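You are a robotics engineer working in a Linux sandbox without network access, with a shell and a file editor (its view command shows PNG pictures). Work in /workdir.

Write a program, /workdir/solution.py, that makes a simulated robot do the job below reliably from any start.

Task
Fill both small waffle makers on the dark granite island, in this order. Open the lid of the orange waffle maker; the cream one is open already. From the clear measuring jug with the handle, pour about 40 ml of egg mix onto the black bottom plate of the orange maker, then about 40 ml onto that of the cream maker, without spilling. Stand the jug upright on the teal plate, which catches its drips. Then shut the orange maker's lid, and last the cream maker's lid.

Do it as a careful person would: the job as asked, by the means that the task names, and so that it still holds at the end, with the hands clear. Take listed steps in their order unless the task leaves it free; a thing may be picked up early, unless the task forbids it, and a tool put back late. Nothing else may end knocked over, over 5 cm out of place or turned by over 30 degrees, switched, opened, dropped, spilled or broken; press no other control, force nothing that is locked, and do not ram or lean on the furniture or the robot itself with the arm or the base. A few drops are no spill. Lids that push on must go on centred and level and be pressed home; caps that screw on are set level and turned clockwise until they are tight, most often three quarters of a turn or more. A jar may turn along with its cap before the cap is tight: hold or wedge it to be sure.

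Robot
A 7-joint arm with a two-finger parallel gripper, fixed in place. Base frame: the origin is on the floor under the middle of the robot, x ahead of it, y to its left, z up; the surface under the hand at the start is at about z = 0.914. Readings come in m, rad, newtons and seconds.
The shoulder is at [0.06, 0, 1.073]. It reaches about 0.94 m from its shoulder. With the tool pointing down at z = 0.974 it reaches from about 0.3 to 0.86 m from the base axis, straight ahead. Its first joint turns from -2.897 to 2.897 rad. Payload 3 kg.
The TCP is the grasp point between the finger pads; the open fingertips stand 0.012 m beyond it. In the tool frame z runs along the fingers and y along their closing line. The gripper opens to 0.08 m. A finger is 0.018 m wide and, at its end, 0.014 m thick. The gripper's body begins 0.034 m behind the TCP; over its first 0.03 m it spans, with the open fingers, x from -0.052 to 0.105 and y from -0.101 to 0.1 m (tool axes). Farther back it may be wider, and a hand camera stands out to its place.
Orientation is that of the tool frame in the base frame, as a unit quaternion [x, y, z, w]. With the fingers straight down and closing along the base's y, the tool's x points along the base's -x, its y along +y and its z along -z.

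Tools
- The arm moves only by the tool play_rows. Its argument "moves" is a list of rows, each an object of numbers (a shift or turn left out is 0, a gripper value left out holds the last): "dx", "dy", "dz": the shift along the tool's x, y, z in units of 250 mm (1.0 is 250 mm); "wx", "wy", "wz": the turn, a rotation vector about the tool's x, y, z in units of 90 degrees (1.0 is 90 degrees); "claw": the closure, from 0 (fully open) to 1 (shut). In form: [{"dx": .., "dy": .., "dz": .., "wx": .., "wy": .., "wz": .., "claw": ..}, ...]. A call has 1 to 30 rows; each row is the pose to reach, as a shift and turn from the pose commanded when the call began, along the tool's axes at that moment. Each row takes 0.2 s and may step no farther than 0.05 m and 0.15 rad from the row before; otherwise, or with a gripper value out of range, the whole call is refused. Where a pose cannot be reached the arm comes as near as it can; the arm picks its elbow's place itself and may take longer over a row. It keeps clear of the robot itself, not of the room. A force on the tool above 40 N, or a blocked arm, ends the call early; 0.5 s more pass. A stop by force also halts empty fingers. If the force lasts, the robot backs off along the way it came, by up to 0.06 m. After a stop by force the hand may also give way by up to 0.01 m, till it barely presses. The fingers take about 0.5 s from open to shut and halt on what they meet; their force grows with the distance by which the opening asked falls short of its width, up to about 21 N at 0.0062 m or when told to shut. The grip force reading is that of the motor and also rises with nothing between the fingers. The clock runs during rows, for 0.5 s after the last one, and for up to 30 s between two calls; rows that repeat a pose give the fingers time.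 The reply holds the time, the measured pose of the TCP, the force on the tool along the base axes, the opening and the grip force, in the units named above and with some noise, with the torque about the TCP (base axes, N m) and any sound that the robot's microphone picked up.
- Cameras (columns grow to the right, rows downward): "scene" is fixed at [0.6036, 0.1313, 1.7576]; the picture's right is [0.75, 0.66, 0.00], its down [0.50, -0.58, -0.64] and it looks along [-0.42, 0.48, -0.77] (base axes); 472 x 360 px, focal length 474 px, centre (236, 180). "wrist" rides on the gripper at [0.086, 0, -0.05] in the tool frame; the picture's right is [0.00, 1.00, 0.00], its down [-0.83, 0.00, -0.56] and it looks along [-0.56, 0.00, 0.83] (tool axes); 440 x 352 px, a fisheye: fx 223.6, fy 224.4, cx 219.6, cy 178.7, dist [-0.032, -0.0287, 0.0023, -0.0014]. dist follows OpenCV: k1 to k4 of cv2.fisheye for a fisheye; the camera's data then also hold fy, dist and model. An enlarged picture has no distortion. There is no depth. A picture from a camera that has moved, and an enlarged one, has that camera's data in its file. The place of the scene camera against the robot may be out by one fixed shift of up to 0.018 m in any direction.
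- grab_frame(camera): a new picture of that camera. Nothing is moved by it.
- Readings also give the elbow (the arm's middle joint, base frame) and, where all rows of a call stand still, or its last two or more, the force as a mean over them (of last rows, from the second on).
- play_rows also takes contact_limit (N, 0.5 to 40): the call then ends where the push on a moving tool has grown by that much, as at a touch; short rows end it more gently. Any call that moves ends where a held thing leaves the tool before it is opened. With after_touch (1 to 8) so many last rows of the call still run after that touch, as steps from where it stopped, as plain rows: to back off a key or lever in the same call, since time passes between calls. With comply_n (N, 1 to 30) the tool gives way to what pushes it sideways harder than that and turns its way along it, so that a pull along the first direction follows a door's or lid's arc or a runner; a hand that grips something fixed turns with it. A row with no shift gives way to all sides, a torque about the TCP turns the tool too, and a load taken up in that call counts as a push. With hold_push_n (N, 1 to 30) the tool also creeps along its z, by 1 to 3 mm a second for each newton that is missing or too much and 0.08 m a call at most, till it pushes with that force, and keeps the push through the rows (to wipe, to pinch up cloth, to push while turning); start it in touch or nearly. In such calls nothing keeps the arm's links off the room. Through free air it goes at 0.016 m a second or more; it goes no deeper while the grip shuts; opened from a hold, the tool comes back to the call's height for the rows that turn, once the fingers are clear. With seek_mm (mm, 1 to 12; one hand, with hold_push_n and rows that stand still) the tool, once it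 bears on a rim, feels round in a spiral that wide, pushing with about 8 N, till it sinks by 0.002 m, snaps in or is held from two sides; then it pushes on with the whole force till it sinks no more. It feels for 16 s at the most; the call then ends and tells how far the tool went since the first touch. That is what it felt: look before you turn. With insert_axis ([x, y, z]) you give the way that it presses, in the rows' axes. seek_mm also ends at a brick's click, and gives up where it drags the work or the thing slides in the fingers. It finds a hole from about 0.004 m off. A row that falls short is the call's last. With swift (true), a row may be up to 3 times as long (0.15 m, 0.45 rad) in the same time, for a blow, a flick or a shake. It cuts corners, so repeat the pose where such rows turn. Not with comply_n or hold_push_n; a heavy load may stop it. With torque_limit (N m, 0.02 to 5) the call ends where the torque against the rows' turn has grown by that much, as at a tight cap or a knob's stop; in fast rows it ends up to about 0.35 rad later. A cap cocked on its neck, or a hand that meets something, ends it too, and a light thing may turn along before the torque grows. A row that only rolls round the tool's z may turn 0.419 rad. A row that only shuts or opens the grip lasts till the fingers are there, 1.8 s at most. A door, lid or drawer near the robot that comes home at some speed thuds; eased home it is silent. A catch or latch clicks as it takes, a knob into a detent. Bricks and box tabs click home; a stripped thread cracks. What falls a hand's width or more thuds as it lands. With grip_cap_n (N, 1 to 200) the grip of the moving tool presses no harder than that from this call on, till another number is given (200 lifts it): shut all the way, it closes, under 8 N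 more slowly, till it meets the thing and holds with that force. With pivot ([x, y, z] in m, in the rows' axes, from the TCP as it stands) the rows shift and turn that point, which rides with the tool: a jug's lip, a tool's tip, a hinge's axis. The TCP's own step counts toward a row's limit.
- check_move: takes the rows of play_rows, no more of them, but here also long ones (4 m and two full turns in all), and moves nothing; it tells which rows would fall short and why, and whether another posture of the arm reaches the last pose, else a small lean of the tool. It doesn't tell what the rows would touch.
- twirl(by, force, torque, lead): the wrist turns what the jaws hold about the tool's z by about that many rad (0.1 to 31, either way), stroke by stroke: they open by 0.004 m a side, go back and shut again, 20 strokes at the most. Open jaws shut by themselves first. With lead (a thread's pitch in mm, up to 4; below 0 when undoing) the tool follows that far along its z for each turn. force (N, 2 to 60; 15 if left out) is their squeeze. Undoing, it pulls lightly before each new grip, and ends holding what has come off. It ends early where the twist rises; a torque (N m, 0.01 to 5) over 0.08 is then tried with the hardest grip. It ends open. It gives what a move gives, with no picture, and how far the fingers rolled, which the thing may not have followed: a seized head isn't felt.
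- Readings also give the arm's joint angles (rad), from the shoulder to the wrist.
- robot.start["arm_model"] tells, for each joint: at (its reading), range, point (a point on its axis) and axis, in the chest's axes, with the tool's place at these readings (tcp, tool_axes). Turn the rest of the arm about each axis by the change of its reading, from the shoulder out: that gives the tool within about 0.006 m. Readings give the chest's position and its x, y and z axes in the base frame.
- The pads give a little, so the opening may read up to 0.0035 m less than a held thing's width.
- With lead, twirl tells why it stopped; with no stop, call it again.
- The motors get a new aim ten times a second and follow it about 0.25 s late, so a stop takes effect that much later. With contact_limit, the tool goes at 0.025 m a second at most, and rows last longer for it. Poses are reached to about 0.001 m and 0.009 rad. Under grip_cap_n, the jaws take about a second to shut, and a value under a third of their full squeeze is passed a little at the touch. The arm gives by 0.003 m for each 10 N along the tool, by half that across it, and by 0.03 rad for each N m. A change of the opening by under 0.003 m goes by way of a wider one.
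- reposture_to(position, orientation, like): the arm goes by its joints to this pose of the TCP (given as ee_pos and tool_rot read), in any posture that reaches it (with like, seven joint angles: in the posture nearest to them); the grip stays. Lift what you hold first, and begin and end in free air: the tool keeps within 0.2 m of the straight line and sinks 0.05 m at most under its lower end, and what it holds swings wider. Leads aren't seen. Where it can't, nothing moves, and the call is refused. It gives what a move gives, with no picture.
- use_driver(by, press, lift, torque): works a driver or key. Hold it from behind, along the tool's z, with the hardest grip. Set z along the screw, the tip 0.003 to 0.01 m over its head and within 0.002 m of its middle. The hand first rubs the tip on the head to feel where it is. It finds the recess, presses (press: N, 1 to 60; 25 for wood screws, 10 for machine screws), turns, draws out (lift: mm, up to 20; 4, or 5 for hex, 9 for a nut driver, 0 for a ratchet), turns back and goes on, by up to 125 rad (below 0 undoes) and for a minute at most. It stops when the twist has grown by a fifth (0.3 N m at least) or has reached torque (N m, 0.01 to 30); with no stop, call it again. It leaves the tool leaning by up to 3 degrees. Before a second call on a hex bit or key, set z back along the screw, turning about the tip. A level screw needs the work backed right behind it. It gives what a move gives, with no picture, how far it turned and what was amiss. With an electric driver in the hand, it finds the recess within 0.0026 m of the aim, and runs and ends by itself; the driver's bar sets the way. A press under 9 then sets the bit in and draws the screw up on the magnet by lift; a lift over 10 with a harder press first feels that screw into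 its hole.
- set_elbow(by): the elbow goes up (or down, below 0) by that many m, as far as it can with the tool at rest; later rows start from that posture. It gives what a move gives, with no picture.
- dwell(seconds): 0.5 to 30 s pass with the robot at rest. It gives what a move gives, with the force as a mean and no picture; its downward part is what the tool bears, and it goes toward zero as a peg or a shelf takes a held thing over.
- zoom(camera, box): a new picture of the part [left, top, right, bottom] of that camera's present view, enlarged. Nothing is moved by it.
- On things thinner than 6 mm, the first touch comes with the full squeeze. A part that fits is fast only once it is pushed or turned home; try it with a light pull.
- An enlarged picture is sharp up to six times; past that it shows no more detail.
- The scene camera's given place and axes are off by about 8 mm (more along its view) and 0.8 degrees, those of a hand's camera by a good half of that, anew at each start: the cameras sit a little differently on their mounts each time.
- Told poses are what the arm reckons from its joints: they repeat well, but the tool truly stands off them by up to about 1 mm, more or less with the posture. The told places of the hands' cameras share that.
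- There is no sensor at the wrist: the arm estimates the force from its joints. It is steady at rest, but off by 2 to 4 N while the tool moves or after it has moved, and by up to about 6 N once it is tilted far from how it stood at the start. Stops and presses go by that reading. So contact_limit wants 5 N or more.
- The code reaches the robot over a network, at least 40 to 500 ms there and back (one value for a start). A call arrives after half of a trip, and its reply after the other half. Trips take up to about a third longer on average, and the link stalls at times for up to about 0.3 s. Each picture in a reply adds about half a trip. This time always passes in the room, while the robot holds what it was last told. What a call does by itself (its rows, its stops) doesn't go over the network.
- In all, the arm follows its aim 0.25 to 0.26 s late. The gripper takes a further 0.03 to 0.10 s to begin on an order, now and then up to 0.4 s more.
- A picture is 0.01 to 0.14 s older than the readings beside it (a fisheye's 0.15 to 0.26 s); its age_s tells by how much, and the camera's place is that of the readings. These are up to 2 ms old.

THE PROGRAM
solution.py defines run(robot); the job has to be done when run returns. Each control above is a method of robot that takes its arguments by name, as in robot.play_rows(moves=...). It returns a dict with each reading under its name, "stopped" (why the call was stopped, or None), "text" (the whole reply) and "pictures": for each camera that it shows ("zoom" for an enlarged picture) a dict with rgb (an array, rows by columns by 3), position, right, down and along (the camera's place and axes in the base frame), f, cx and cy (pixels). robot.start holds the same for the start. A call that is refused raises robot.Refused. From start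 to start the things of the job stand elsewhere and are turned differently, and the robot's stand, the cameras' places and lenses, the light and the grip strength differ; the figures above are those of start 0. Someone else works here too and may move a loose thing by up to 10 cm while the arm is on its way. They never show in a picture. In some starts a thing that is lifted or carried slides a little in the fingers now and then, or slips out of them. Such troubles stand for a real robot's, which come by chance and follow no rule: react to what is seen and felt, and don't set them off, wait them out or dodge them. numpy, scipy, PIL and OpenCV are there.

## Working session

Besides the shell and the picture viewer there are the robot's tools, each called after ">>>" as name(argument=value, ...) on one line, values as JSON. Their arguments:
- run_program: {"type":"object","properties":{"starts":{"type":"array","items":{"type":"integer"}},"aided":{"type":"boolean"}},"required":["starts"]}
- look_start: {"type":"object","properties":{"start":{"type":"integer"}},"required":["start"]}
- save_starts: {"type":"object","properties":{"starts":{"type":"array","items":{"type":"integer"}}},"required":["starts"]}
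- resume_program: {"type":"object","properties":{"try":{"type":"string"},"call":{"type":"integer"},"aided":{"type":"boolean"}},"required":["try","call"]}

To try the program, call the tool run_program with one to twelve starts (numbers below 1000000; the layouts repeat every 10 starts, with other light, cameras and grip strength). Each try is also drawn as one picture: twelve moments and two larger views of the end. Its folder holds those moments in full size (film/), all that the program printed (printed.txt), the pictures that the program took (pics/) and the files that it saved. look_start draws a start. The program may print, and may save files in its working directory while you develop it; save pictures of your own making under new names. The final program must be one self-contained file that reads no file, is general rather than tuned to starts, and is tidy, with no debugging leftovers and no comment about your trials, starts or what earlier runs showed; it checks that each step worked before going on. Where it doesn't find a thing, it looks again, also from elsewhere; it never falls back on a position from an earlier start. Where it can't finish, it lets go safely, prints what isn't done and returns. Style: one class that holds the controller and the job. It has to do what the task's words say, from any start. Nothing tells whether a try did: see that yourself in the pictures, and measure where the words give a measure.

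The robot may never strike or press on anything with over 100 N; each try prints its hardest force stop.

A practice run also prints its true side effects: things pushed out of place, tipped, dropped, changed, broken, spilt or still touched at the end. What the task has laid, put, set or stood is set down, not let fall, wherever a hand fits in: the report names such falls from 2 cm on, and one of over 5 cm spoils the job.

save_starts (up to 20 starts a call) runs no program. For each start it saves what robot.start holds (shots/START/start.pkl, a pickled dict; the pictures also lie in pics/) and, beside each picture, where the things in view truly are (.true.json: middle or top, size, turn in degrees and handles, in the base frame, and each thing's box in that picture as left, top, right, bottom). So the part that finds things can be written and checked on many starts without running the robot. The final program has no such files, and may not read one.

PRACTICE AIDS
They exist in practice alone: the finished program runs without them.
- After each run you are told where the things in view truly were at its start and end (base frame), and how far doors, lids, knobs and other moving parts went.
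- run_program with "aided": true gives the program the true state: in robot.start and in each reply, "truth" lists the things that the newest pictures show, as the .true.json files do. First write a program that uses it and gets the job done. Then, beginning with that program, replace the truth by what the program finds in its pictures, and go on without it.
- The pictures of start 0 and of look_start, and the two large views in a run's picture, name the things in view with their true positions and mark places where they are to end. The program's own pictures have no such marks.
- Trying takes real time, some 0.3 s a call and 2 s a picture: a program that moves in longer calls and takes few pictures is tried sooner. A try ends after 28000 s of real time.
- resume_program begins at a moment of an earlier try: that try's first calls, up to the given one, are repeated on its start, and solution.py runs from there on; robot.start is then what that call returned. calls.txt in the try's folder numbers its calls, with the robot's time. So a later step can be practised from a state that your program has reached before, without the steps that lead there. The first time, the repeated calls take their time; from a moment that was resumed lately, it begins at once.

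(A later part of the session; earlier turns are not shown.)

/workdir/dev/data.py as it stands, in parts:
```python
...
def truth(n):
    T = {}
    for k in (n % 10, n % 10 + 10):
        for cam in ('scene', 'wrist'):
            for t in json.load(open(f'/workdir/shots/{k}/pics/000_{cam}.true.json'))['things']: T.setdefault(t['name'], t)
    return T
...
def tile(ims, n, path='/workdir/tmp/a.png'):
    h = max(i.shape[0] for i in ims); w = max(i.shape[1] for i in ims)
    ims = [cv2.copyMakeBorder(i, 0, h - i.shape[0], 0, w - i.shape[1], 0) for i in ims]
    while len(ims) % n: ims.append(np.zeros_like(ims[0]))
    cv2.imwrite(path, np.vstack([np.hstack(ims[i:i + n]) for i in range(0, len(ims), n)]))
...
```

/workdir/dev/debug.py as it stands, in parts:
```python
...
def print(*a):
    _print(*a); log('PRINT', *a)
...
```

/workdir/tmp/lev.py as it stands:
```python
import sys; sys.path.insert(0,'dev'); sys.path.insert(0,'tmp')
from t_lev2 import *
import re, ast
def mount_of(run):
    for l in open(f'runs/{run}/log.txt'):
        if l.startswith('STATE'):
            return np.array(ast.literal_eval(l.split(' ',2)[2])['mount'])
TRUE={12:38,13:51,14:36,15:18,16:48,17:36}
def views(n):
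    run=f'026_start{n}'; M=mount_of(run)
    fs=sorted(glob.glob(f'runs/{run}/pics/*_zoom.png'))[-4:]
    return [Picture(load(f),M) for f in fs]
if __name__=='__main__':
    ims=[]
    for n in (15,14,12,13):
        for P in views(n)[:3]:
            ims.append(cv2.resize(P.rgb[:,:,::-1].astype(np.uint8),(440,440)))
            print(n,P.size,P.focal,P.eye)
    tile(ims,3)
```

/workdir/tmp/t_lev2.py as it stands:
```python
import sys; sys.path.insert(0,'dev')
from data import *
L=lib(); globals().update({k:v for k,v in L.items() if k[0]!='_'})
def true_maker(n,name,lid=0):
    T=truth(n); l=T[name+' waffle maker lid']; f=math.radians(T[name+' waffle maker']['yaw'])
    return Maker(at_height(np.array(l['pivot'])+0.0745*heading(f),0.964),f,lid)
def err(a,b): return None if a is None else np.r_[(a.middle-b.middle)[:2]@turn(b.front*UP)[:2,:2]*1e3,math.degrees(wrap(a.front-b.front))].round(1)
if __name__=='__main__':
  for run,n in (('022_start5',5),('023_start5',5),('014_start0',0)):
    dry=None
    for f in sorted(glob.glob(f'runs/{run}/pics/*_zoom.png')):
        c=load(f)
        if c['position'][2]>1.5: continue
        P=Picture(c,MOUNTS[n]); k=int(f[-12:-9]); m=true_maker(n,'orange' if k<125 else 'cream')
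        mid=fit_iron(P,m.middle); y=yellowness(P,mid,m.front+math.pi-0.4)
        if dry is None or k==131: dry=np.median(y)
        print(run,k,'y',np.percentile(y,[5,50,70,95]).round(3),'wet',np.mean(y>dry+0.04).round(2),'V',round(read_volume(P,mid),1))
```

```bash
cd /workdir; for n in 10 12 13 14 15 16 17; do echo == $n; grep " hold " runs/026_start$n/log.txt | tail -n 3 | cut -c1-110; done; echo; cat runs/026_start10/log.txt | cut -c1-170 | sed -n '14,60p'
```

```text
== 10
[76 138s] hold Hold(81.6,0.0895,0.1426) true Hold(82.7,0.0913,0.1432)
[86 154s] hold Hold(82.1,0.0904,0.1427) true Hold(82.8,0.0922,0.1432)
[89 158s] hold Hold(80.6,0.0904,0.1435) true Hold(81.6,0.0924,0.1432)
== 12
[87 133s] hold Hold(83.6,0.0949,0.1213) true Hold(84.0,0.0946,0.1198)
[90 137s] hold Hold(83.3,0.0952,0.1223) true Hold(84.2,0.0948,0.1199)
[141 192s] hold Hold(83.2,0.0951,0.1219) true Hold(83.9,0.0942,0.1204)
== 13
[95 159s] hold Hold(81.3,0.0905,0.1189) true Hold(81.1,0.0926,0.1206)
[128 204s] hold Hold(80.6,0.0922,0.1210) true Hold(81.2,0.0926,0.1206)
[138 224s] hold Hold(81.3,0.0901,0.1189) true Hold(81.2,0.0930,0.1207)
== 14
[93 133s] hold Hold(79.3,0.0870,0.1208) true Hold(80.6,0.0887,0.1216)
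[96 136s] hold Hold(78.8,0.0879,0.1219) true Hold(79.7,0.0882,0.1224)
[126 168s] hold Hold(78.7,0.0881,0.1221) true Hold(80.0,0.0882,0.1216)
== 15
[82 118s] hold Hold(77.9,0.0876,0.1218) true Hold(79.9,0.0891,0.1223)
[92 133s] hold Hold(78.9,0.0873,0.1204) true Hold(79.9,0.0888,0.1220)
[95 136s] hold Hold(78.4,0.0880,0.1219) true Hold(80.1,0.0889,0.1217)
== 16
[95 139s] hold Hold(80.9,0.0952,0.1231) true Hold(83.0,0.0919,0.1180)
[125 172s] hold Hold(82.9,0.0892,0.1165) true Hold(82.1,0.0919,0.1190)
[135 190s] hold Hold(81.2,0.0938,0.1217) true Hold(82.7,0.0921,0.1188)
== 17
[113 159s] hold Hold(76.3,0.0857,0.1226) true Hold(78.0,0.0897,0.1242)
[143 190s] hold Hold(76.3,0.0855,0.1223) true Hold(77.0,0.0891,0.1259)
[153 208s] hold Hold(76.2,0.0855,0.1225) true Hold(76.9,0.0890,0.1258)

[50 87s] locate Maker(0.4747,0.5115,-125.8,lid 102) orange maker
[50 87s] > take_jug (.)
STATE 50 {'mount': [0.00623, -0.003, 0.00863, 0.00377, -0.00868, -0.00125], 'hub': [0.2914, 0.3505, 1.33], 'places': {'orange maker': [0.4747, 0.5115, 0.964], 'cream make
[55 94s] fit_jug Jug(0.1032,0.4368,162.5) 
[55 94s] locate Jug(0.1032,0.4368,162.5) jug
[55 94s] > lift_jug (. Jug(0.1032,0.4368,162.5))
[61 105s] fit_jug Jug(0.1039,0.4358,162.0) 
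[67 119s] > let_jug_swing (.)
[76 138s] hold Hold(81.6,0.0895,0.1426) true Hold(82.7,0.0913,0.1432)
[79 143s] > fill (. orange)
STATE 79 {'mount': [0.00623, -0.003, 0.00863, 0.00377, -0.00868, -0.00125], 'hub': [0.2914, 0.3505, 1.33], 'places': {'orange maker': [0.4747, 0.5115, 0.964], 'cream make
[86 154s] hold Hold(82.1,0.0904,0.1427) true Hold(82.8,0.0922,0.1432)
[87 157s] approach Maker(0.4753,0.5119,-126.2,lid 102) 
[89 158s] hold Hold(80.6,0.0904,0.1435) true Hold(81.6,0.0924,0.1432)
      y [0.04  0.053 0.055 0.059 0.068]
   tip [91 162.2s] 61.00 -> 61.08
   tip [92 163.8s] 63.00 -> 63.06
      y [0.052 0.067 0.072 0.081 0.098]
   tip [95 167.7s] 63.56 -> 63.53
      y [0.052 0.068 0.073 0.082 0.099]
   tip [98 171.5s] 64.03 -> 63.93
      y [0.052 0.068 0.074 0.083 0.1  ]
   tip [101 175.5s] 64.43 -> 64.55
      y [0.054 0.068 0.073 0.082 0.1  ]
   tip [104 179.3s] 65.05 -> 65.04
      y [0.053 0.068 0.073 0.082 0.098]
   tip [107 183.2s] 65.54 -> 65.56
      y [0.052 0.071 0.076 0.085 0.101]
   tip [110 187.0s] 66.06 -> 65.96
      y [0.052 0.071 0.077 0.086 0.101]
   tip [113 190.9s] 66.46 -> 66.49
      y [0.053 0.07  0.076 0.085 0.099]
   tip [116 194.7s] 66.99 -> 66.92
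      y [0.053 0.07  0.076 0.087 0.1  ]
   tip [119 198.6s] 67.42 -> 67.41
      y [0.052 0.072 0.078 0.088 0.101]
   tip [122 202.4s] 67.91 -> 67.91
      y [0.053 0.071 0.077 0.087 0.099]
   tip [125 206.3s] 68.41 -> 68.59
      y [0.051 0.072 0.079 0.089 0.1  ]
   tip [128 210.1s] 68.98 -> 68.99
      y [0.056 0.076 0.082 0.091 0.103]
   tip [131 214.0s] 69.49 -> 69.38
      y [0.054 0.076 0.081 0.091 0.103]
   tip [134 217.8s] 69.91 -> 70.02
      y [0.056 0.066 0.069 0.073 0.081]
   STOP play_rows stopped in row 1: the held thing left the tool; the commanded pose is now the measured one
```

```bash
cd /workdir; for n in 11 18 19; do echo == $n; cat runs/026_start$n/log.txt | grep -v STATE | grep -v find_plate| cut -c1-210 | sed -n '6,50p'; done
```

```text
== 11
[26 32s] > swing_lid (. orange Maker(0.6975,0.0271,-170.0,lid 0) 1.780)
   fit_lid orange (Maker(0.6983,0.0279,-169.3,lid 0) 0.725) shift 1.067
[45 58s] locate Maker(0.6990,0.0272,-170.5,lid 102) orange maker
[49 61s] locate Maker(0.6989,0.0272,-171.0,lid 102) orange maker
[49 61s] > take_jug (.)
[54 67s] fit_jug Jug(0.4031,0.2339,131.4) 
[54 67s] locate Jug(0.4031,0.2339,131.4) jug
[54 67s] > lift_jug (. Jug(0.4031,0.2339,131.4))
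[60 76s] fit_jug Jug(0.4013,0.2354,135.9) 
   STOP play_rows stopped in row 12: the held thing left the tool; the commanded pose is now the measured one
[65] lift_jug TROUBLE a move was stopped: stopped in row 12: the held thing left the tool; the commanded pose is now the measured one
PRINT Trying the jug again: a move was stopped: stopped in row 12: the held thing left the tool; the commanded pose is now the measured one
[76 97s] fit_jug Jug(0.3771,0.2679,130.7) 
[76 97s] locate Jug(0.3771,0.2679,130.7) jug
[76 97s] > lift_jug (. Jug(0.3771,0.2679,130.7))
[82 104s] fit_jug Jug(0.3753,0.2700,135.7) 
   STOP play_rows stopped in row 7: the force on the tool changed by as much as was asked; the commanded pose now lies on the row's line, as far along as the tool got
[84] lift_jug TROUBLE a move was stopped: stopped in row 7: the force on the tool changed by as much as was asked; the commanded pose now lies on the row's line, as far along as the tool got
PRINT Trying the jug again: a move was stopped: stopped in row 7: the force on the tool changed by as much as was asked; the commanded pose now lies on the row's line, as far along as the tool got
[95 120s] fit_jug Jug(0.3767,0.2686,131.9) 
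[95 120s] locate Jug(0.3767,0.2686,131.9) jug
[95 120s] > lift_jug (. Jug(0.3767,0.2686,131.9))
[101 127s] fit_jug Jug(0.3753,0.2702,135.5) 
   STOP play_rows stopped in row 6: the force on the tool changed by as much as was asked; the commanded pose now lies on the row's line, as far along as the tool got
[103] lift_jug TROUBLE a move was stopped: stopped in row 6: the force on the tool changed by as much as was asked; the commanded pose now lies on the row's line, as far along as the tool got
PRINT Trying the jug again: a move was stopped: stopped in row 6: the force on the tool changed by as much as was asked; the commanded pose now lies on the row's line, as far along as the tool got
[114 142s] fit_jug Jug(0.3768,0.2688,131.3) 
[114 142s] locate Jug(0.3768,0.2688,131.3) jug
[114 142s] > lift_jug (. Jug(0.3768,0.2688,131.3))
[120 149s] fit_jug Jug(0.3752,0.2701,136.2) 
   STOP play_rows stopped in row 6: the force on the tool changed by as much as was asked; the commanded pose now lies on the row's line, as far along as the tool got
[122] lift_jug TROUBLE a move was stopped: stopped in row 6: the force on the tool changed by as much as was asked; the commanded pose now lies on the row's line, as far along as the tool got
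PRINT Trying the jug again: a move was stopped: stopped in row 6: the force on the tool changed by as much as was asked; the commanded pose now lies on the row's line, as far along as the tool got
[128] take_jug TROUBLE the jug could not be lifted
Traceback (most recent call last):
  File "solution.py", line 947, in g
    try: r = f(*a, **k)
             ~^^^^^^^^^
  File "solution.py", line 992, in h
    return f(s, *a)
  File "solution.py", line 711, in take_jug
    raise Trouble('the jug could not be lifted')
<run_path>.Trouble: the jug could not be lifted

END 128 calls 161.4 s; cpu 4
== 18
   fit_lid orange (Maker(0.4236,0.4617,-124.9,lid 0) 0.714) shift 0.417
[44 59s] locate Maker(0.4245,0.4624,-126.2,lid 102) orange maker
[48 62s] locate Maker(0.4245,0.4627,-126.8,lid 102) orange maker
[48 62s] > take_jug (.)
[53 68s] fit_jug Jug(0.0394,0.3807,-8.5) 
[53 68s] locate Jug(0.0394,0.3807,-8.5) jug
[53 68s] > lift_jug (. Jug(0.0394,0.3807,-8.5))
[60 81s] fit_jug Jug(0.0411,0.3813,-5.3) 
[66 92s] > let_jug_swing (.)
[76 114s] hold Hold(28.1,0.0919,0.1158) true Hold(61.7,0.1053,0.0680)
[79 118s] hold Hold(32.6,0.0918,0.1169) true Hold(130.4,0.0510,-0.0111)
[83 128s] > fill (. orange)
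[106] approach TROUBLE the open orange maker was not found
[106] fill TROUBLE the open orange maker was not found
Traceback (most recent call last):
  File "solution.py", line 848, in fill
    maker = self.approach(colour, self.makers[colour])
  File "solution.py", line 947, in g
    try: r = f(*a, **k)
             ~^^^^^^^^^
  File "solution.py", line 810, in approach
    raise Trouble(f'the open {colour} maker was not found')
<run_path>.Trouble: the open orange maker was not found

END 106 calls 153.8 s; cpu 4
== 19
   fit_lid orange (Maker(0.4736,0.4119,-127.9,lid 0) 0.668) shift 1.208
[45 67s] locate Maker(0.4733,0.4129,-127.5,lid 102) orange maker
[49 70s] locate Maker(0.4729,0.4132,-127.5,lid 102) orange maker
[49 70s] > take_jug (.)
[54 78s] fit_jug Jug(0.0814,0.3608,3.9) 
[54 78s] locate Jug(0.0814,0.3608,3.9) jug
[54 78s] > lift_jug (. Jug(0.0814,0.3608,3.9))
[61 91s] fit_jug Jug(0.0841,0.3607,-49.7) 
[61] lift_jug TROUBLE the jug is no longer where it was
PRINT Trying the jug again: the jug is no longer where it was
[72 108s] fit_jug Jug(0.0816,0.3610,4.7) 
[72 108s] locate Jug(0.0816,0.3610,4.7) jug
[72 108s] > lift_jug (. Jug(0.0816,0.3610,4.7))
[79 122s] fit_jug Jug(0.0833,0.3610,-176.0) 
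[79] lift_jug TROUBLE the jug is no longer where it was
PRINT Trying the jug again: the jug is no longer where it was
[90 138s] fit_jug Jug(0.0814,0.3609,4.8) 
[90 138s] locate Jug(0.0814,0.3609,4.8) jug
[90 138s] > lift_jug (. Jug(0.0814,0.3609,4.8))
[97 152s] fit_jug Jug(0.0840,0.3602,-50.4) 
[97] lift_jug TROUBLE the jug is no longer where it was
PRINT Trying the jug again: the jug is no longer where it was
[108 169s] fit_jug Jug(0.0812,0.3608,4.2) 
[108 169s] locate Jug(0.0812,0.3608,4.2) jug
[108 169s] > lift_jug (. Jug(0.0812,0.3608,4.2))
[115 182s] fit_jug Jug(0.0833,0.3607,-176.2) 
[115] lift_jug TROUBLE the jug is no longer where it was
PRINT Trying the jug again: the jug is no longer where it was
[120] take_jug TROUBLE the jug could not be lifted
Traceback (most recent call last):
  File "solution.py", line 947, in g
    try: r = f(*a, **k)
             ~^^^^^^^^^
  File "solution.py", line 992, in h
    return f(s, *a)
  File "solution.py", line 711, in take_jug
    raise Trouble('the jug could not be lifted')
<run_path>.Trouble: the jug could not be lifted

END 120 calls 189.3 s; cpu 4
```

```bash
cd /workdir; sed -n '55,82p' runs/026_start18/calls.txt | cut -c1-200; ls runs/026_start18/pics/*.png | tail -n 22; python3 - <<'EOF'
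import sys; sys.path.insert(0,'tmp')
from lev import *
ims=[]
for run,ks in (('026_start18',slice(0,4)),('026_start19',slice(0,4)),('026_start11',slice(0,4))):
    for f in sorted(glob.glob(f'runs/{run}/pics/*_zoom.png'))[ks]:
        im=cv2.imread(f); im=cv2.resize(im,None,fx=400/max(im.shape),fy=400/max(im.shape)); cv2.putText(im,f[10:],(4,14),0,0.45,(0,255,0),1); ims.append(im)
tile(ims,4)
EOF
```

```text
55 76.0 s play_rows
56 76.9 s set_elbow
57 78.9 s play_rows
58 80.0 s set_elbow
59 81.1 s dwell
60 81.2 s zoom
61 82.5 s play_rows
62 85.4 s play_rows
63 86.4 s play_rows
64 87.5 s dwell
65 90.5 s play_rows
66 92.4 s play_rows
67 95.0 s play_rows
68 95.8 s set_elbow
69 100.8 s play_rows
70 105.5 s play_rows
71 106.8 s set_elbow
72 107.5 s play_rows
73 108.6 s dwell
74 112.4 s play_rows
75 113.5 s dwell
76 113.5 s zoom
77 116.9 s play_rows
78 118.0 s dwell
79 118.0 s zoom
80 119.0 s play_rows
81 120.0 s dwell
82 125.2 s play_rows
runs/026_start18/pics/000_scene.png
runs/026_start18/pics/000_wrist.png
runs/026_start18/pics/002_scene.png
runs/026_start18/pics/004_wrist.png
runs/026_start18/pics/011_wrist.png
runs/026_start18/pics/016_wrist.png
runs/026_start18/pics/021_wrist.png
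runs/026_start18/pics/023_scene.png
runs/026_start18/pics/029_wrist.png
runs/026_start18/pics/036_wrist.png
runs/026_start18/pics/053_wrist.png
runs/026_start18/pics/057_wrist.png
runs/026_start18/pics/062_wrist.png
runs/026_start18/pics/063_zoom.png
runs/026_start18/pics/072_zoom.png
runs/026_start18/pics/093_zoom.png
runs/026_start18/pics/096_zoom.png
runs/026_start18/pics/108_wrist.png
runs/026_start18/pics/113_wrist.png
runs/026_start18/pics/118_wrist.png
runs/026_start18/pics/123_wrist.png
runs/026_start18/pics/128_wrist.png
```

View /workdir/tmp/a.png

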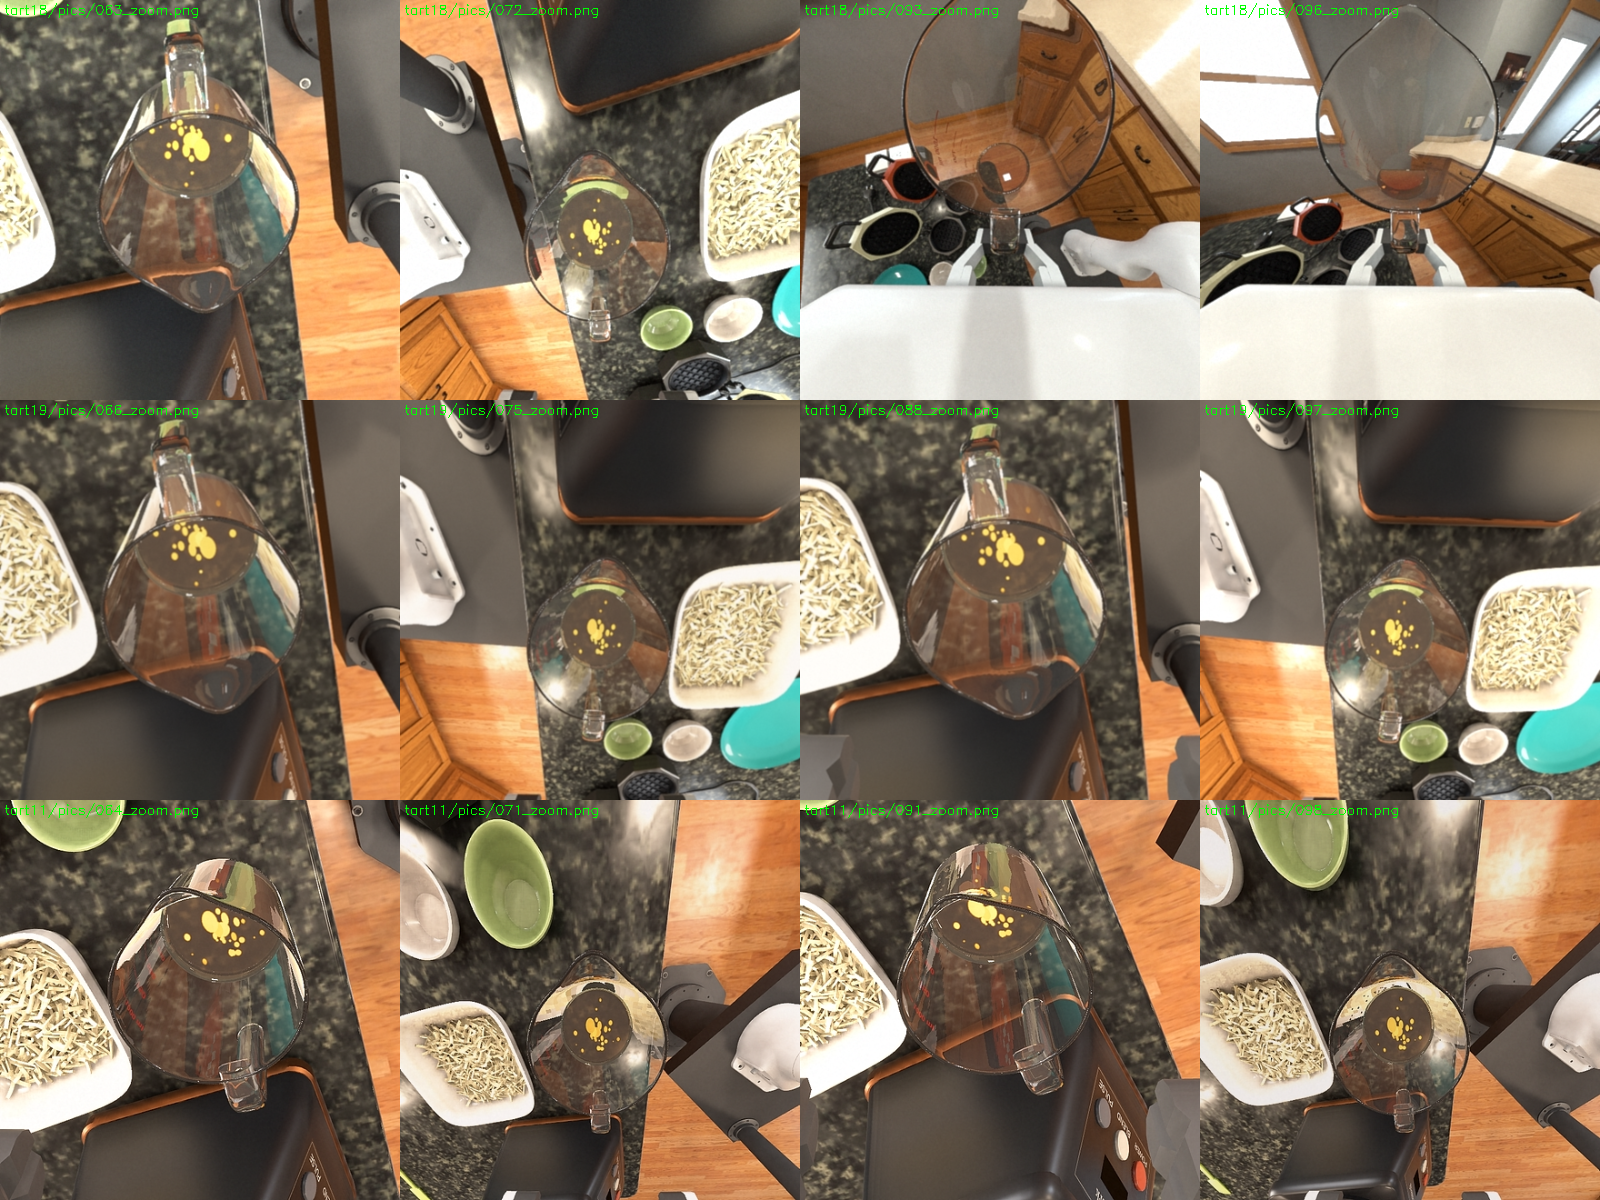

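View /workdir/runs/026_start18/film.png

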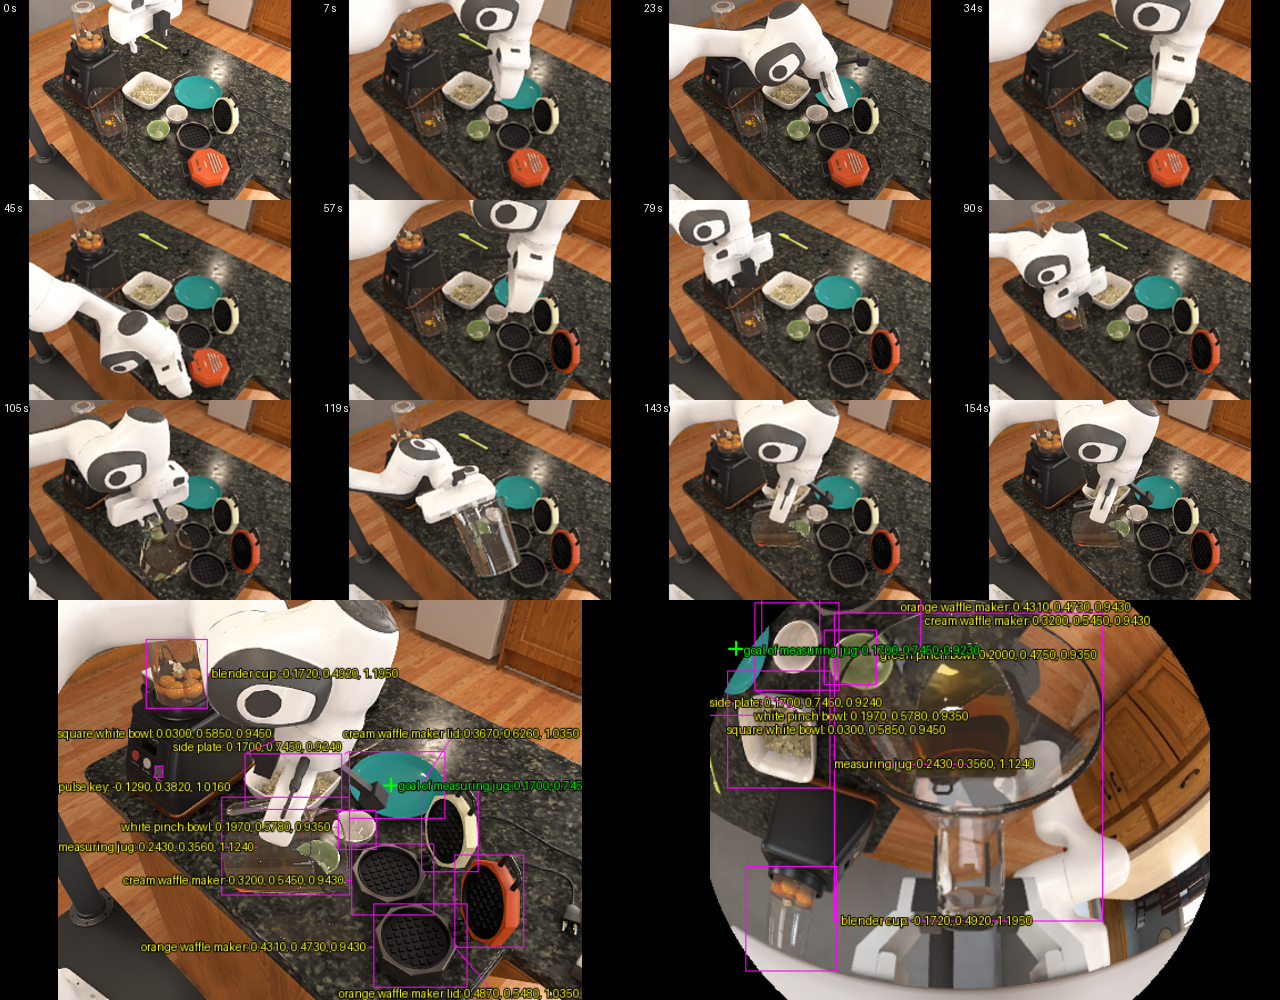

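```bash
cd /workdir; ls runs/026_start11/film; python3 - <<'EOF'
import sys; sys.path.insert(0,'tmp')
from lev import *
for n in range(10):
    T=truth(n); j=T['measuring jug']; 
    b=[v for k,v in T.items() if 'blender' in k]
    if n==1: 
        for k,v in T.items(): print(k,{a:b for a,b in v.items() if a not in('box','name')})
    print(n,j['centre'],j['yaw'],[(x['name'],x['centre'],x.get('yaw')) for x in b])
EOF
```

```text
00_0s.png
01_8s.png
02_23s.png
03_34s.png
04_51s.png
05_65s.png
06_81s.png
07_93s.png
08_111s.png
09_125s.png
10_148s.png
11_161s.png
0 [0.09, 0.441, 0.986] 162.0 [('blender cup', [-0.122, 0.542, 1.195], -176.0), ('blender lid', [-0.122, 0.542, 1.107], -176.0), ('blender base', [-0.125, 0.521, 1.02], -176.0)]
orange waffle maker lid {'centre': [0.698, 0.027, 0.981], 'handles': [[0.617, 0.014, 0.98]], 'moves': 'turns', 'axis': [-0.16, 0.99, 0.0], 'pivot': [0.771, 0.039, 0.966], 'now': -0.0, 'shut_open': [0.0, 102.0]}
measuring jug {'centre': [0.393, 0.244, 0.986], 'size': [0.173, 0.12, 0.145], 'yaw': 135.0, 'tilt': 0, 'foot_top_z': [0.914, 1.059], 'handles': [[0.336, 0.301, 0.994]]}
orange waffle maker {'centre': [0.71, 0.029, 0.942], 'size': [0.145, 0.122, 0.057], 'yaw': -171.0, 'tilt': 0, 'foot_top_z': [0.914, 0.971]}
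cream waffle maker {'centre': [0.683, 0.159, 0.943], 'size': [0.145, 0.122, 0.057], 'yaw': -165.0, 'tilt': 0, 'foot_top_z': [0.914, 0.971]}
side plate {'centre': [0.769, 0.436, 0.924], 'size': [0.2, 0.197, 0.02], 'yaw': 50.0, 'tilt': 0, 'foot_top_z': [0.914, 0.934]}
cream waffle maker lid {'centre': [0.773, 0.183, 1.035], 'handles': [[0.788, 0.187, 1.116]], 'moves': 'turns', 'axis': [-0.26, 0.97, 0.0], 'pivot': [0.743, 0.175, 0.966], 'now': 102.0, 'shut_open': [0.0, 102.0]}
green pinch bowl {'centre': [0.548, 0.195, 0.935], 'size': [0.081, 0.079, 0.043], 'yaw': 135.0, 'tilt': 0, 'foot_top_z': [0.914, 0.957]}
1 [0.393, 0.244, 0.986] 135.0 []
2 [0.055, 0.4, 0.986] 180.0 [('blender cup', [-0.172, 0.492, 1.195], -176.0), ('blender lid', [-0.172, 0.492, 1.107], -176.0), ('blender base', [-0.175, 0.471, 1.02], -176.0)]
3 [0.055, 0.45, 0.986] 180.0 [('blender cup', [-0.172, 0.542, 1.195], -176.0), ('blender lid', [-0.172, 0.542, 1.107], -176.0), ('blender base', [-0.175, 0.521, 1.02], -176.0)]
4 [0.081, 0.334, 0.986] 179.0 [('blender cup', [-0.122, 0.442, 1.195], -176.0), ('blender lid', [-0.122, 0.442, 1.107], -176.0)]
5 [0.09, 0.327, 0.986] 165.0 []
6 [0.03, 0.433, 0.986] -98.0 [('blender cup', [-0.172, 0.542, 1.195], -176.0), ('blender lid', [-0.172, 0.542, 1.107], -176.0), ('blender base', [-0.175, 0.521, 1.02], -176.0)]
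7 [0.322, 0.244, 0.986] 135.0 [('blender cup', [0.226, 0.47, 1.195], 139.0), ('blender lid', [0.226, 0.47, 1.107], 139.0), ('blender base', [0.209, 0.456, 1.02], 139.0)]
8 [0.055, 0.38, 0.986] -5.0 [('blender cup', [-0.172, 0.492, 1.195], -176.0), ('blender lid', [-0.172, 0.492, 1.107], -176.0), ('blender base', [-0.175, 0.471, 1.02], -176.0)]
9 [0.097, 0.361, 0.986] 0.0 []
```

View /workdir/runs/026_start11/film.png

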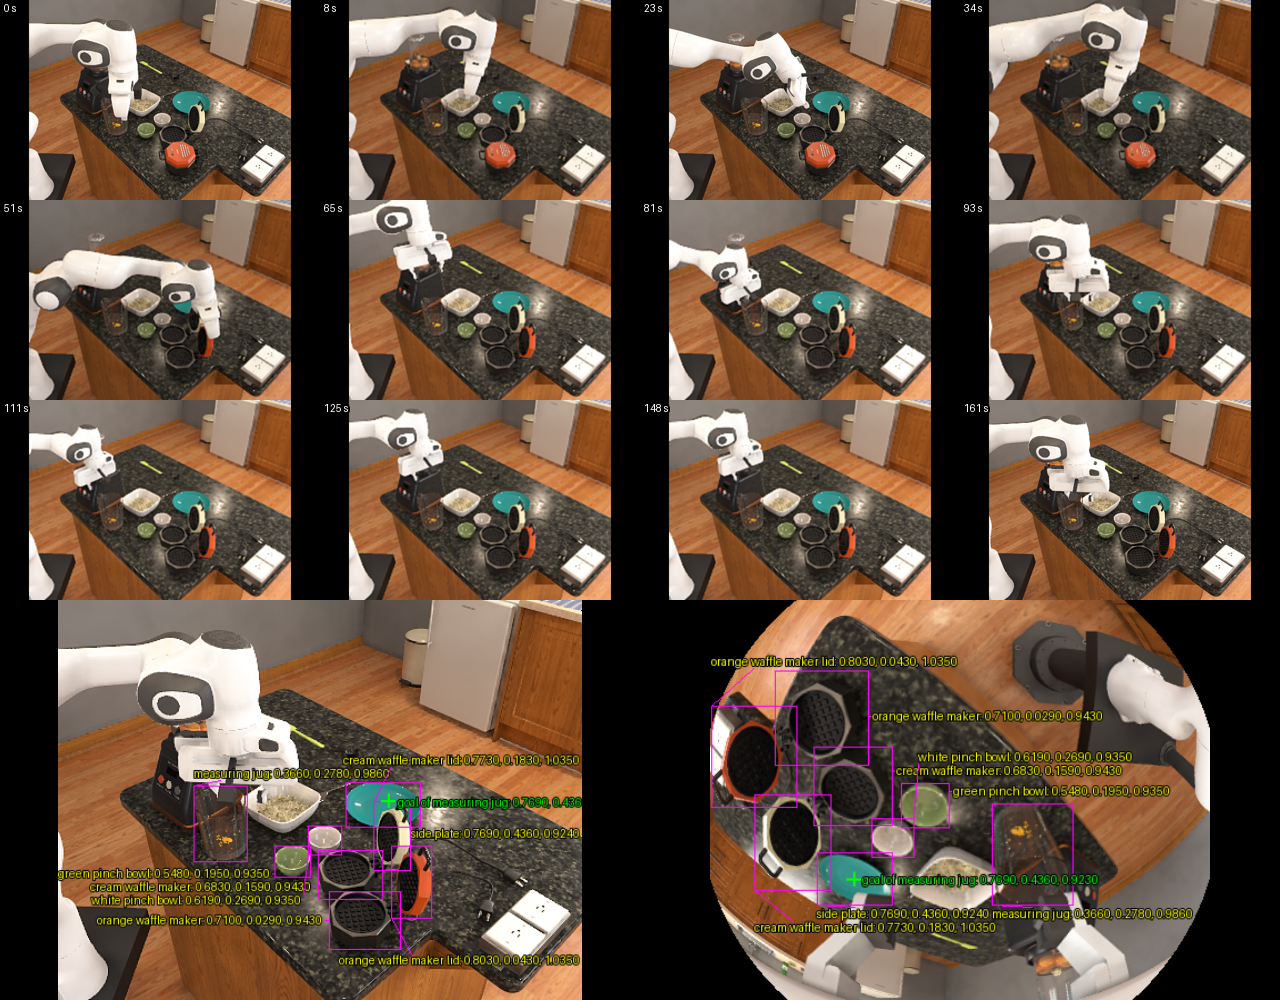

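```bash
cd /workdir; sed -n '60,78p' runs/026_start10/calls.txt | tr '\n' ';'; grep "STATE 50" runs/026_start10/log.txt;  grep "STATE 48" runs/026_start18/log.txt; grep " hold " runs/026_start17/log.txt | head -8; grep -E " hold |fit_jug" runs/026_start1[2346]/log.txt | cut -c1-130 | grep -E "\[(5|6|7|8)[0-9] "; sed -n 1,60p dev/base.py
```

```text
60 105.0 s dwell;61 105.4 s zoom;62 107.3 s play_rows;63 110.7 s play_rows;64 112.0 s play_rows;65 113.5 s dwell;66 116.9 s play_rows;67 119.2 s play_rows;68 123.4 s play_rows;69 124.7 s set_elbow;70 127.4 s play_rows;71 128.7 s set_elbow;72 130.4 s play_rows;73 131.8 s dwell;74 136.0 s play_rows;75 137.5 s dwell;76 137.9 s zoom;77 140.0 s play_rows;78 141.4 s dwell;STATE 50 {'mount': [0.00623, -0.003, 0.00863, 0.00377, -0.00868, -0.00125], 'hub': [0.2914, 0.3505, 1.33], 'places': {'orange maker': [0.4747, 0.5115, 0.964], 'cream maker': [0.365, 0.5835, 0.964], 'teal plate': [0.2229, 0.7931, 0.92], 'jug': [0.1014, 0.4544, 0.914]}, 'hold': None}
STATE 48 {'mount': [-0.00203, 0.00191, 0.00031, -0.00082, -0.01214, 0.00016], 'hub': [0.2916, 0.3504, 1.33], 'places': {'orange maker': [0.4245, 0.4627, 0.964], 'cream maker': [0.3142, 0.5345, 0.964], 'teal plate': [0.1733, 0.7427, 0.92], 'jug': [0.0452, 0.3944, 0.914]}, 'hold': None}
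[91 131s] hold Hold(37.0,0.0940,0.1099) true Hold(53.8,0.1007,0.0952)
[94 135s] hold Hold(74.9,0.0859,0.1233) true Hold(76.3,0.0887,0.1253)
[97 138s] hold Hold(75.8,0.0848,0.1220) true Hold(82.0,0.0937,0.1180)
[100 140s] hold Hold(76.0,0.0853,0.1222) true Hold(88.9,0.0983,0.1089)
[110 156s] hold Hold(76.6,0.0851,0.1217) true Hold(77.1,0.0885,0.1262)
[113 159s] hold Hold(76.3,0.0857,0.1226) true Hold(78.0,0.0897,0.1242)
[143 190s] hold Hold(76.3,0.0855,0.1223) true Hold(77.0,0.0891,0.1259)
[153 208s] hold Hold(76.2,0.0855,0.1225) true Hold(76.9,0.0890,0.1258)
runs/026_start12/log.txt:[53 77s] fit_jug Jug(0.0700,0.3995,177.8) 
runs/026_start12/log.txt:[59 86s] fit_jug Jug(0.0674,0.3976,-178.7) 
runs/026_start12/log.txt:[74 115s] hold Hold(55.3,0.0948,0.1265) true Hold(57.9,0.0942,0.1207)
runs/026_start12/log.txt:[77 119s] hold Hold(82.9,0.0966,0.1222) true Hold(83.2,0.0944,0.1205)
runs/026_start12/log.txt:[87 133s] hold Hold(83.6,0.0949,0.1213) true Hold(84.0,0.0946,0.1198)
runs/026_start13/log.txt:[55 91s] fit_jug Jug(0.0697,0.4493,176.2) 
runs/026_start13/log.txt:[61 101s] fit_jug Jug(0.0691,0.4473,179.6) 
runs/026_start13/log.txt:[76 132s] hold Hold(70.1,0.0939,0.1241) true Hold(72.0,0.0935,0.1200)
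runs/026_start13/log.txt:[79 136s] hold Hold(75.7,0.0947,0.1239) true Hold(76.5,0.0925,0.1219)
runs/026_start13/log.txt:[82 139s] hold Hold(80.2,0.0942,0.1223) true Hold(81.3,0.0937,0.1200)
runs/026_start14/log.txt:[53 74s] fit_jug Jug(0.0947,0.3350,-179.9) 
runs/026_start14/log.txt:[59 83s] fit_jug Jug(0.0953,0.3352,179.5) 
runs/026_start14/log.txt:[74 110s] hold Hold(71.0,0.0871,0.1199) true Hold(72.0,0.0882,0.1206)
runs/026_start14/log.txt:[77 113s] hold Hold(71.4,0.0868,0.1203) true Hold(72.5,0.0879,0.1212)
runs/026_start14/log.txt:[80 116s] hold Hold(74.9,0.0875,0.1217) true Hold(76.3,0.0885,0.1216)
runs/026_start14/log.txt:[83 118s] hold Hold(78.8,0.0872,0.1210) true Hold(79.5,0.0882,0.1219)
runs/026_start16/log.txt:[55 77s] fit_jug Jug(0.0314,0.4486,-97.7) 
runs/026_start16/log.txt:[61 88s] fit_jug Jug(0.0347,0.4453,-98.5) 
runs/026_start16/log.txt:[76 117s] hold Hold(66.5,0.0933,0.1245) true Hold(68.8,0.0913,0.1180)
runs/026_start16/log.txt:[79 120s] hold Hold(73.8,0.0946,0.1249) true Hold(76.7,0.0908,0.1188)
runs/026_start16/log.txt:[82 122s] hold Hold(81.0,0.0941,0.1225) true Hold(82.7,0.0923,0.1182)
import math, pickle, time
import numpy as np, cv2
from scipy.spatial.transform import Rotation as Rot, Slerp
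np.set_printoptions(precision=4, suppress=True, linewidth=160)
Z = np.array([0., 0., 1.])
_log = open('log.txt', 'w')
def print(*a, **k):
    _log.write(' '.join(str(x) for x in a) + k.get('end', '\n')); _log.flush()
def unit(v):
    v = np.asarray(v, float); return v / np.linalg.norm(v)
def heading(a): return np.array([math.cos(a), math.sin(a), 0.])
def rotvec(v): return Rot.from_rotvec(v).as_matrix()
def tool_axes(az, pitch):
    """tool z leans from straight down toward az by pitch; tool x (camera side) ... x = -heading at pitch 0"""
    h = heading(az)
    z = -Z * math.cos(pitch) + h * math.sin(pitch)
    x = -h * math.cos(pitch) - Z * math.sin(pitch)
    return np.column_stack([x, np.cross(z, x), z])
CAM_P = np.array([0.0868, 0, -0.0506]); CAM_TILT = math.asin(0.5624)
class Arm:
    def __init__(s, m, chest):
        s.q0 = np.array(m['at']); s.rng = np.array(m['range']); s.pt = np.array(m['point']) + chest
        s.ax = np.array([unit(a) for a in m['axis']]); s.p0 = np.array(m['tcp']) + chest; s.R0 = np.array(m['tool_axes']).T
    def fk(s, q):
        R = np.eye(3); t = np.zeros(3); pts = []; axs = []
        for i in range(7):
            p = R @ s.pt[i] + t; a = R @ s.ax[i]; pts.append(p); axs.append(a)
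            d = q[i] - s.q0[i]; K = np.array([[0, -a[2], a[1]], [a[2], 0, -a[0]], [-a[1], a[0], 0]])
            Q = np.eye(3) + math.sin(d) * K + (1 - math.cos(d)) * K @ K
            R = Q @ R; t = Q @ (t - p) + p
        return R @ s.p0 + t, R @ s.R0, np.array(pts), np.array(axs)
class Bot:
    def __init__(s, robot):
        s.robot = robot; s.r = robot.start; s.claw = 0.0; s.take(robot.start); s.log = []
        s.truth = {}
        s.note(robot.start)
    def note(s, r):
        for t in r.get('truth', []): s.truth[t['name']] = t
    def take(s, r):
        if 'ee_pos' in r:
            s.r = r; s.p = np.array(r['ee_pos'], float); s.R = Rot.from_quat(r['tool_rot']).as_matrix(); s.q = np.array(r['joint angles'])
        return r
    def play(s, poses, claw=None, **kw):
        if claw is not None: s.claw = claw
        for k in range(0, len(poses), 30):
            rows = []
            for p, R in poses[k:k + 30]:
                d = s.R.T @ (p - s.p) / 0.25; w = Rot.from_matrix(s.R.T @ R).as_rotvec() / (math.pi / 2)
                rows.append(dict(dx=d[0], dy=d[1], dz=d[2], wx=w[0], wy=w[1], wz=w[2], claw=s.claw))
            rows = [{a: float(b) for a, b in r.items()} for r in rows]
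            r = s.take(s.robot.play_rows(moves=rows, **kw))
            if r['stopped']:
                print('STOP', r['stopped']); break
            if 'short by' in r['text']: print('SHORT', [l for l in r['text'].split('\n') if 'short by' in l], s.q)
        return r
    def line(s, p0, R0, p1, R1, dp=0.04, da=0.12):
        w = Rot.from_matrix(R1 @ R0.T).as_rotvec()
        n = max(1, math.ceil(np.linalg.norm(p1 - p0) / dp), math.ceil(np.linalg.norm(w) / da))
        return [(p0 + (p1 - p0) * k / n, rotvec(w * k / n) @ R0) for k in range(1, n + 1)]
    def go(s, p=None, R=None, dp=0.04, da=0.12, claw=None, **kw):
```

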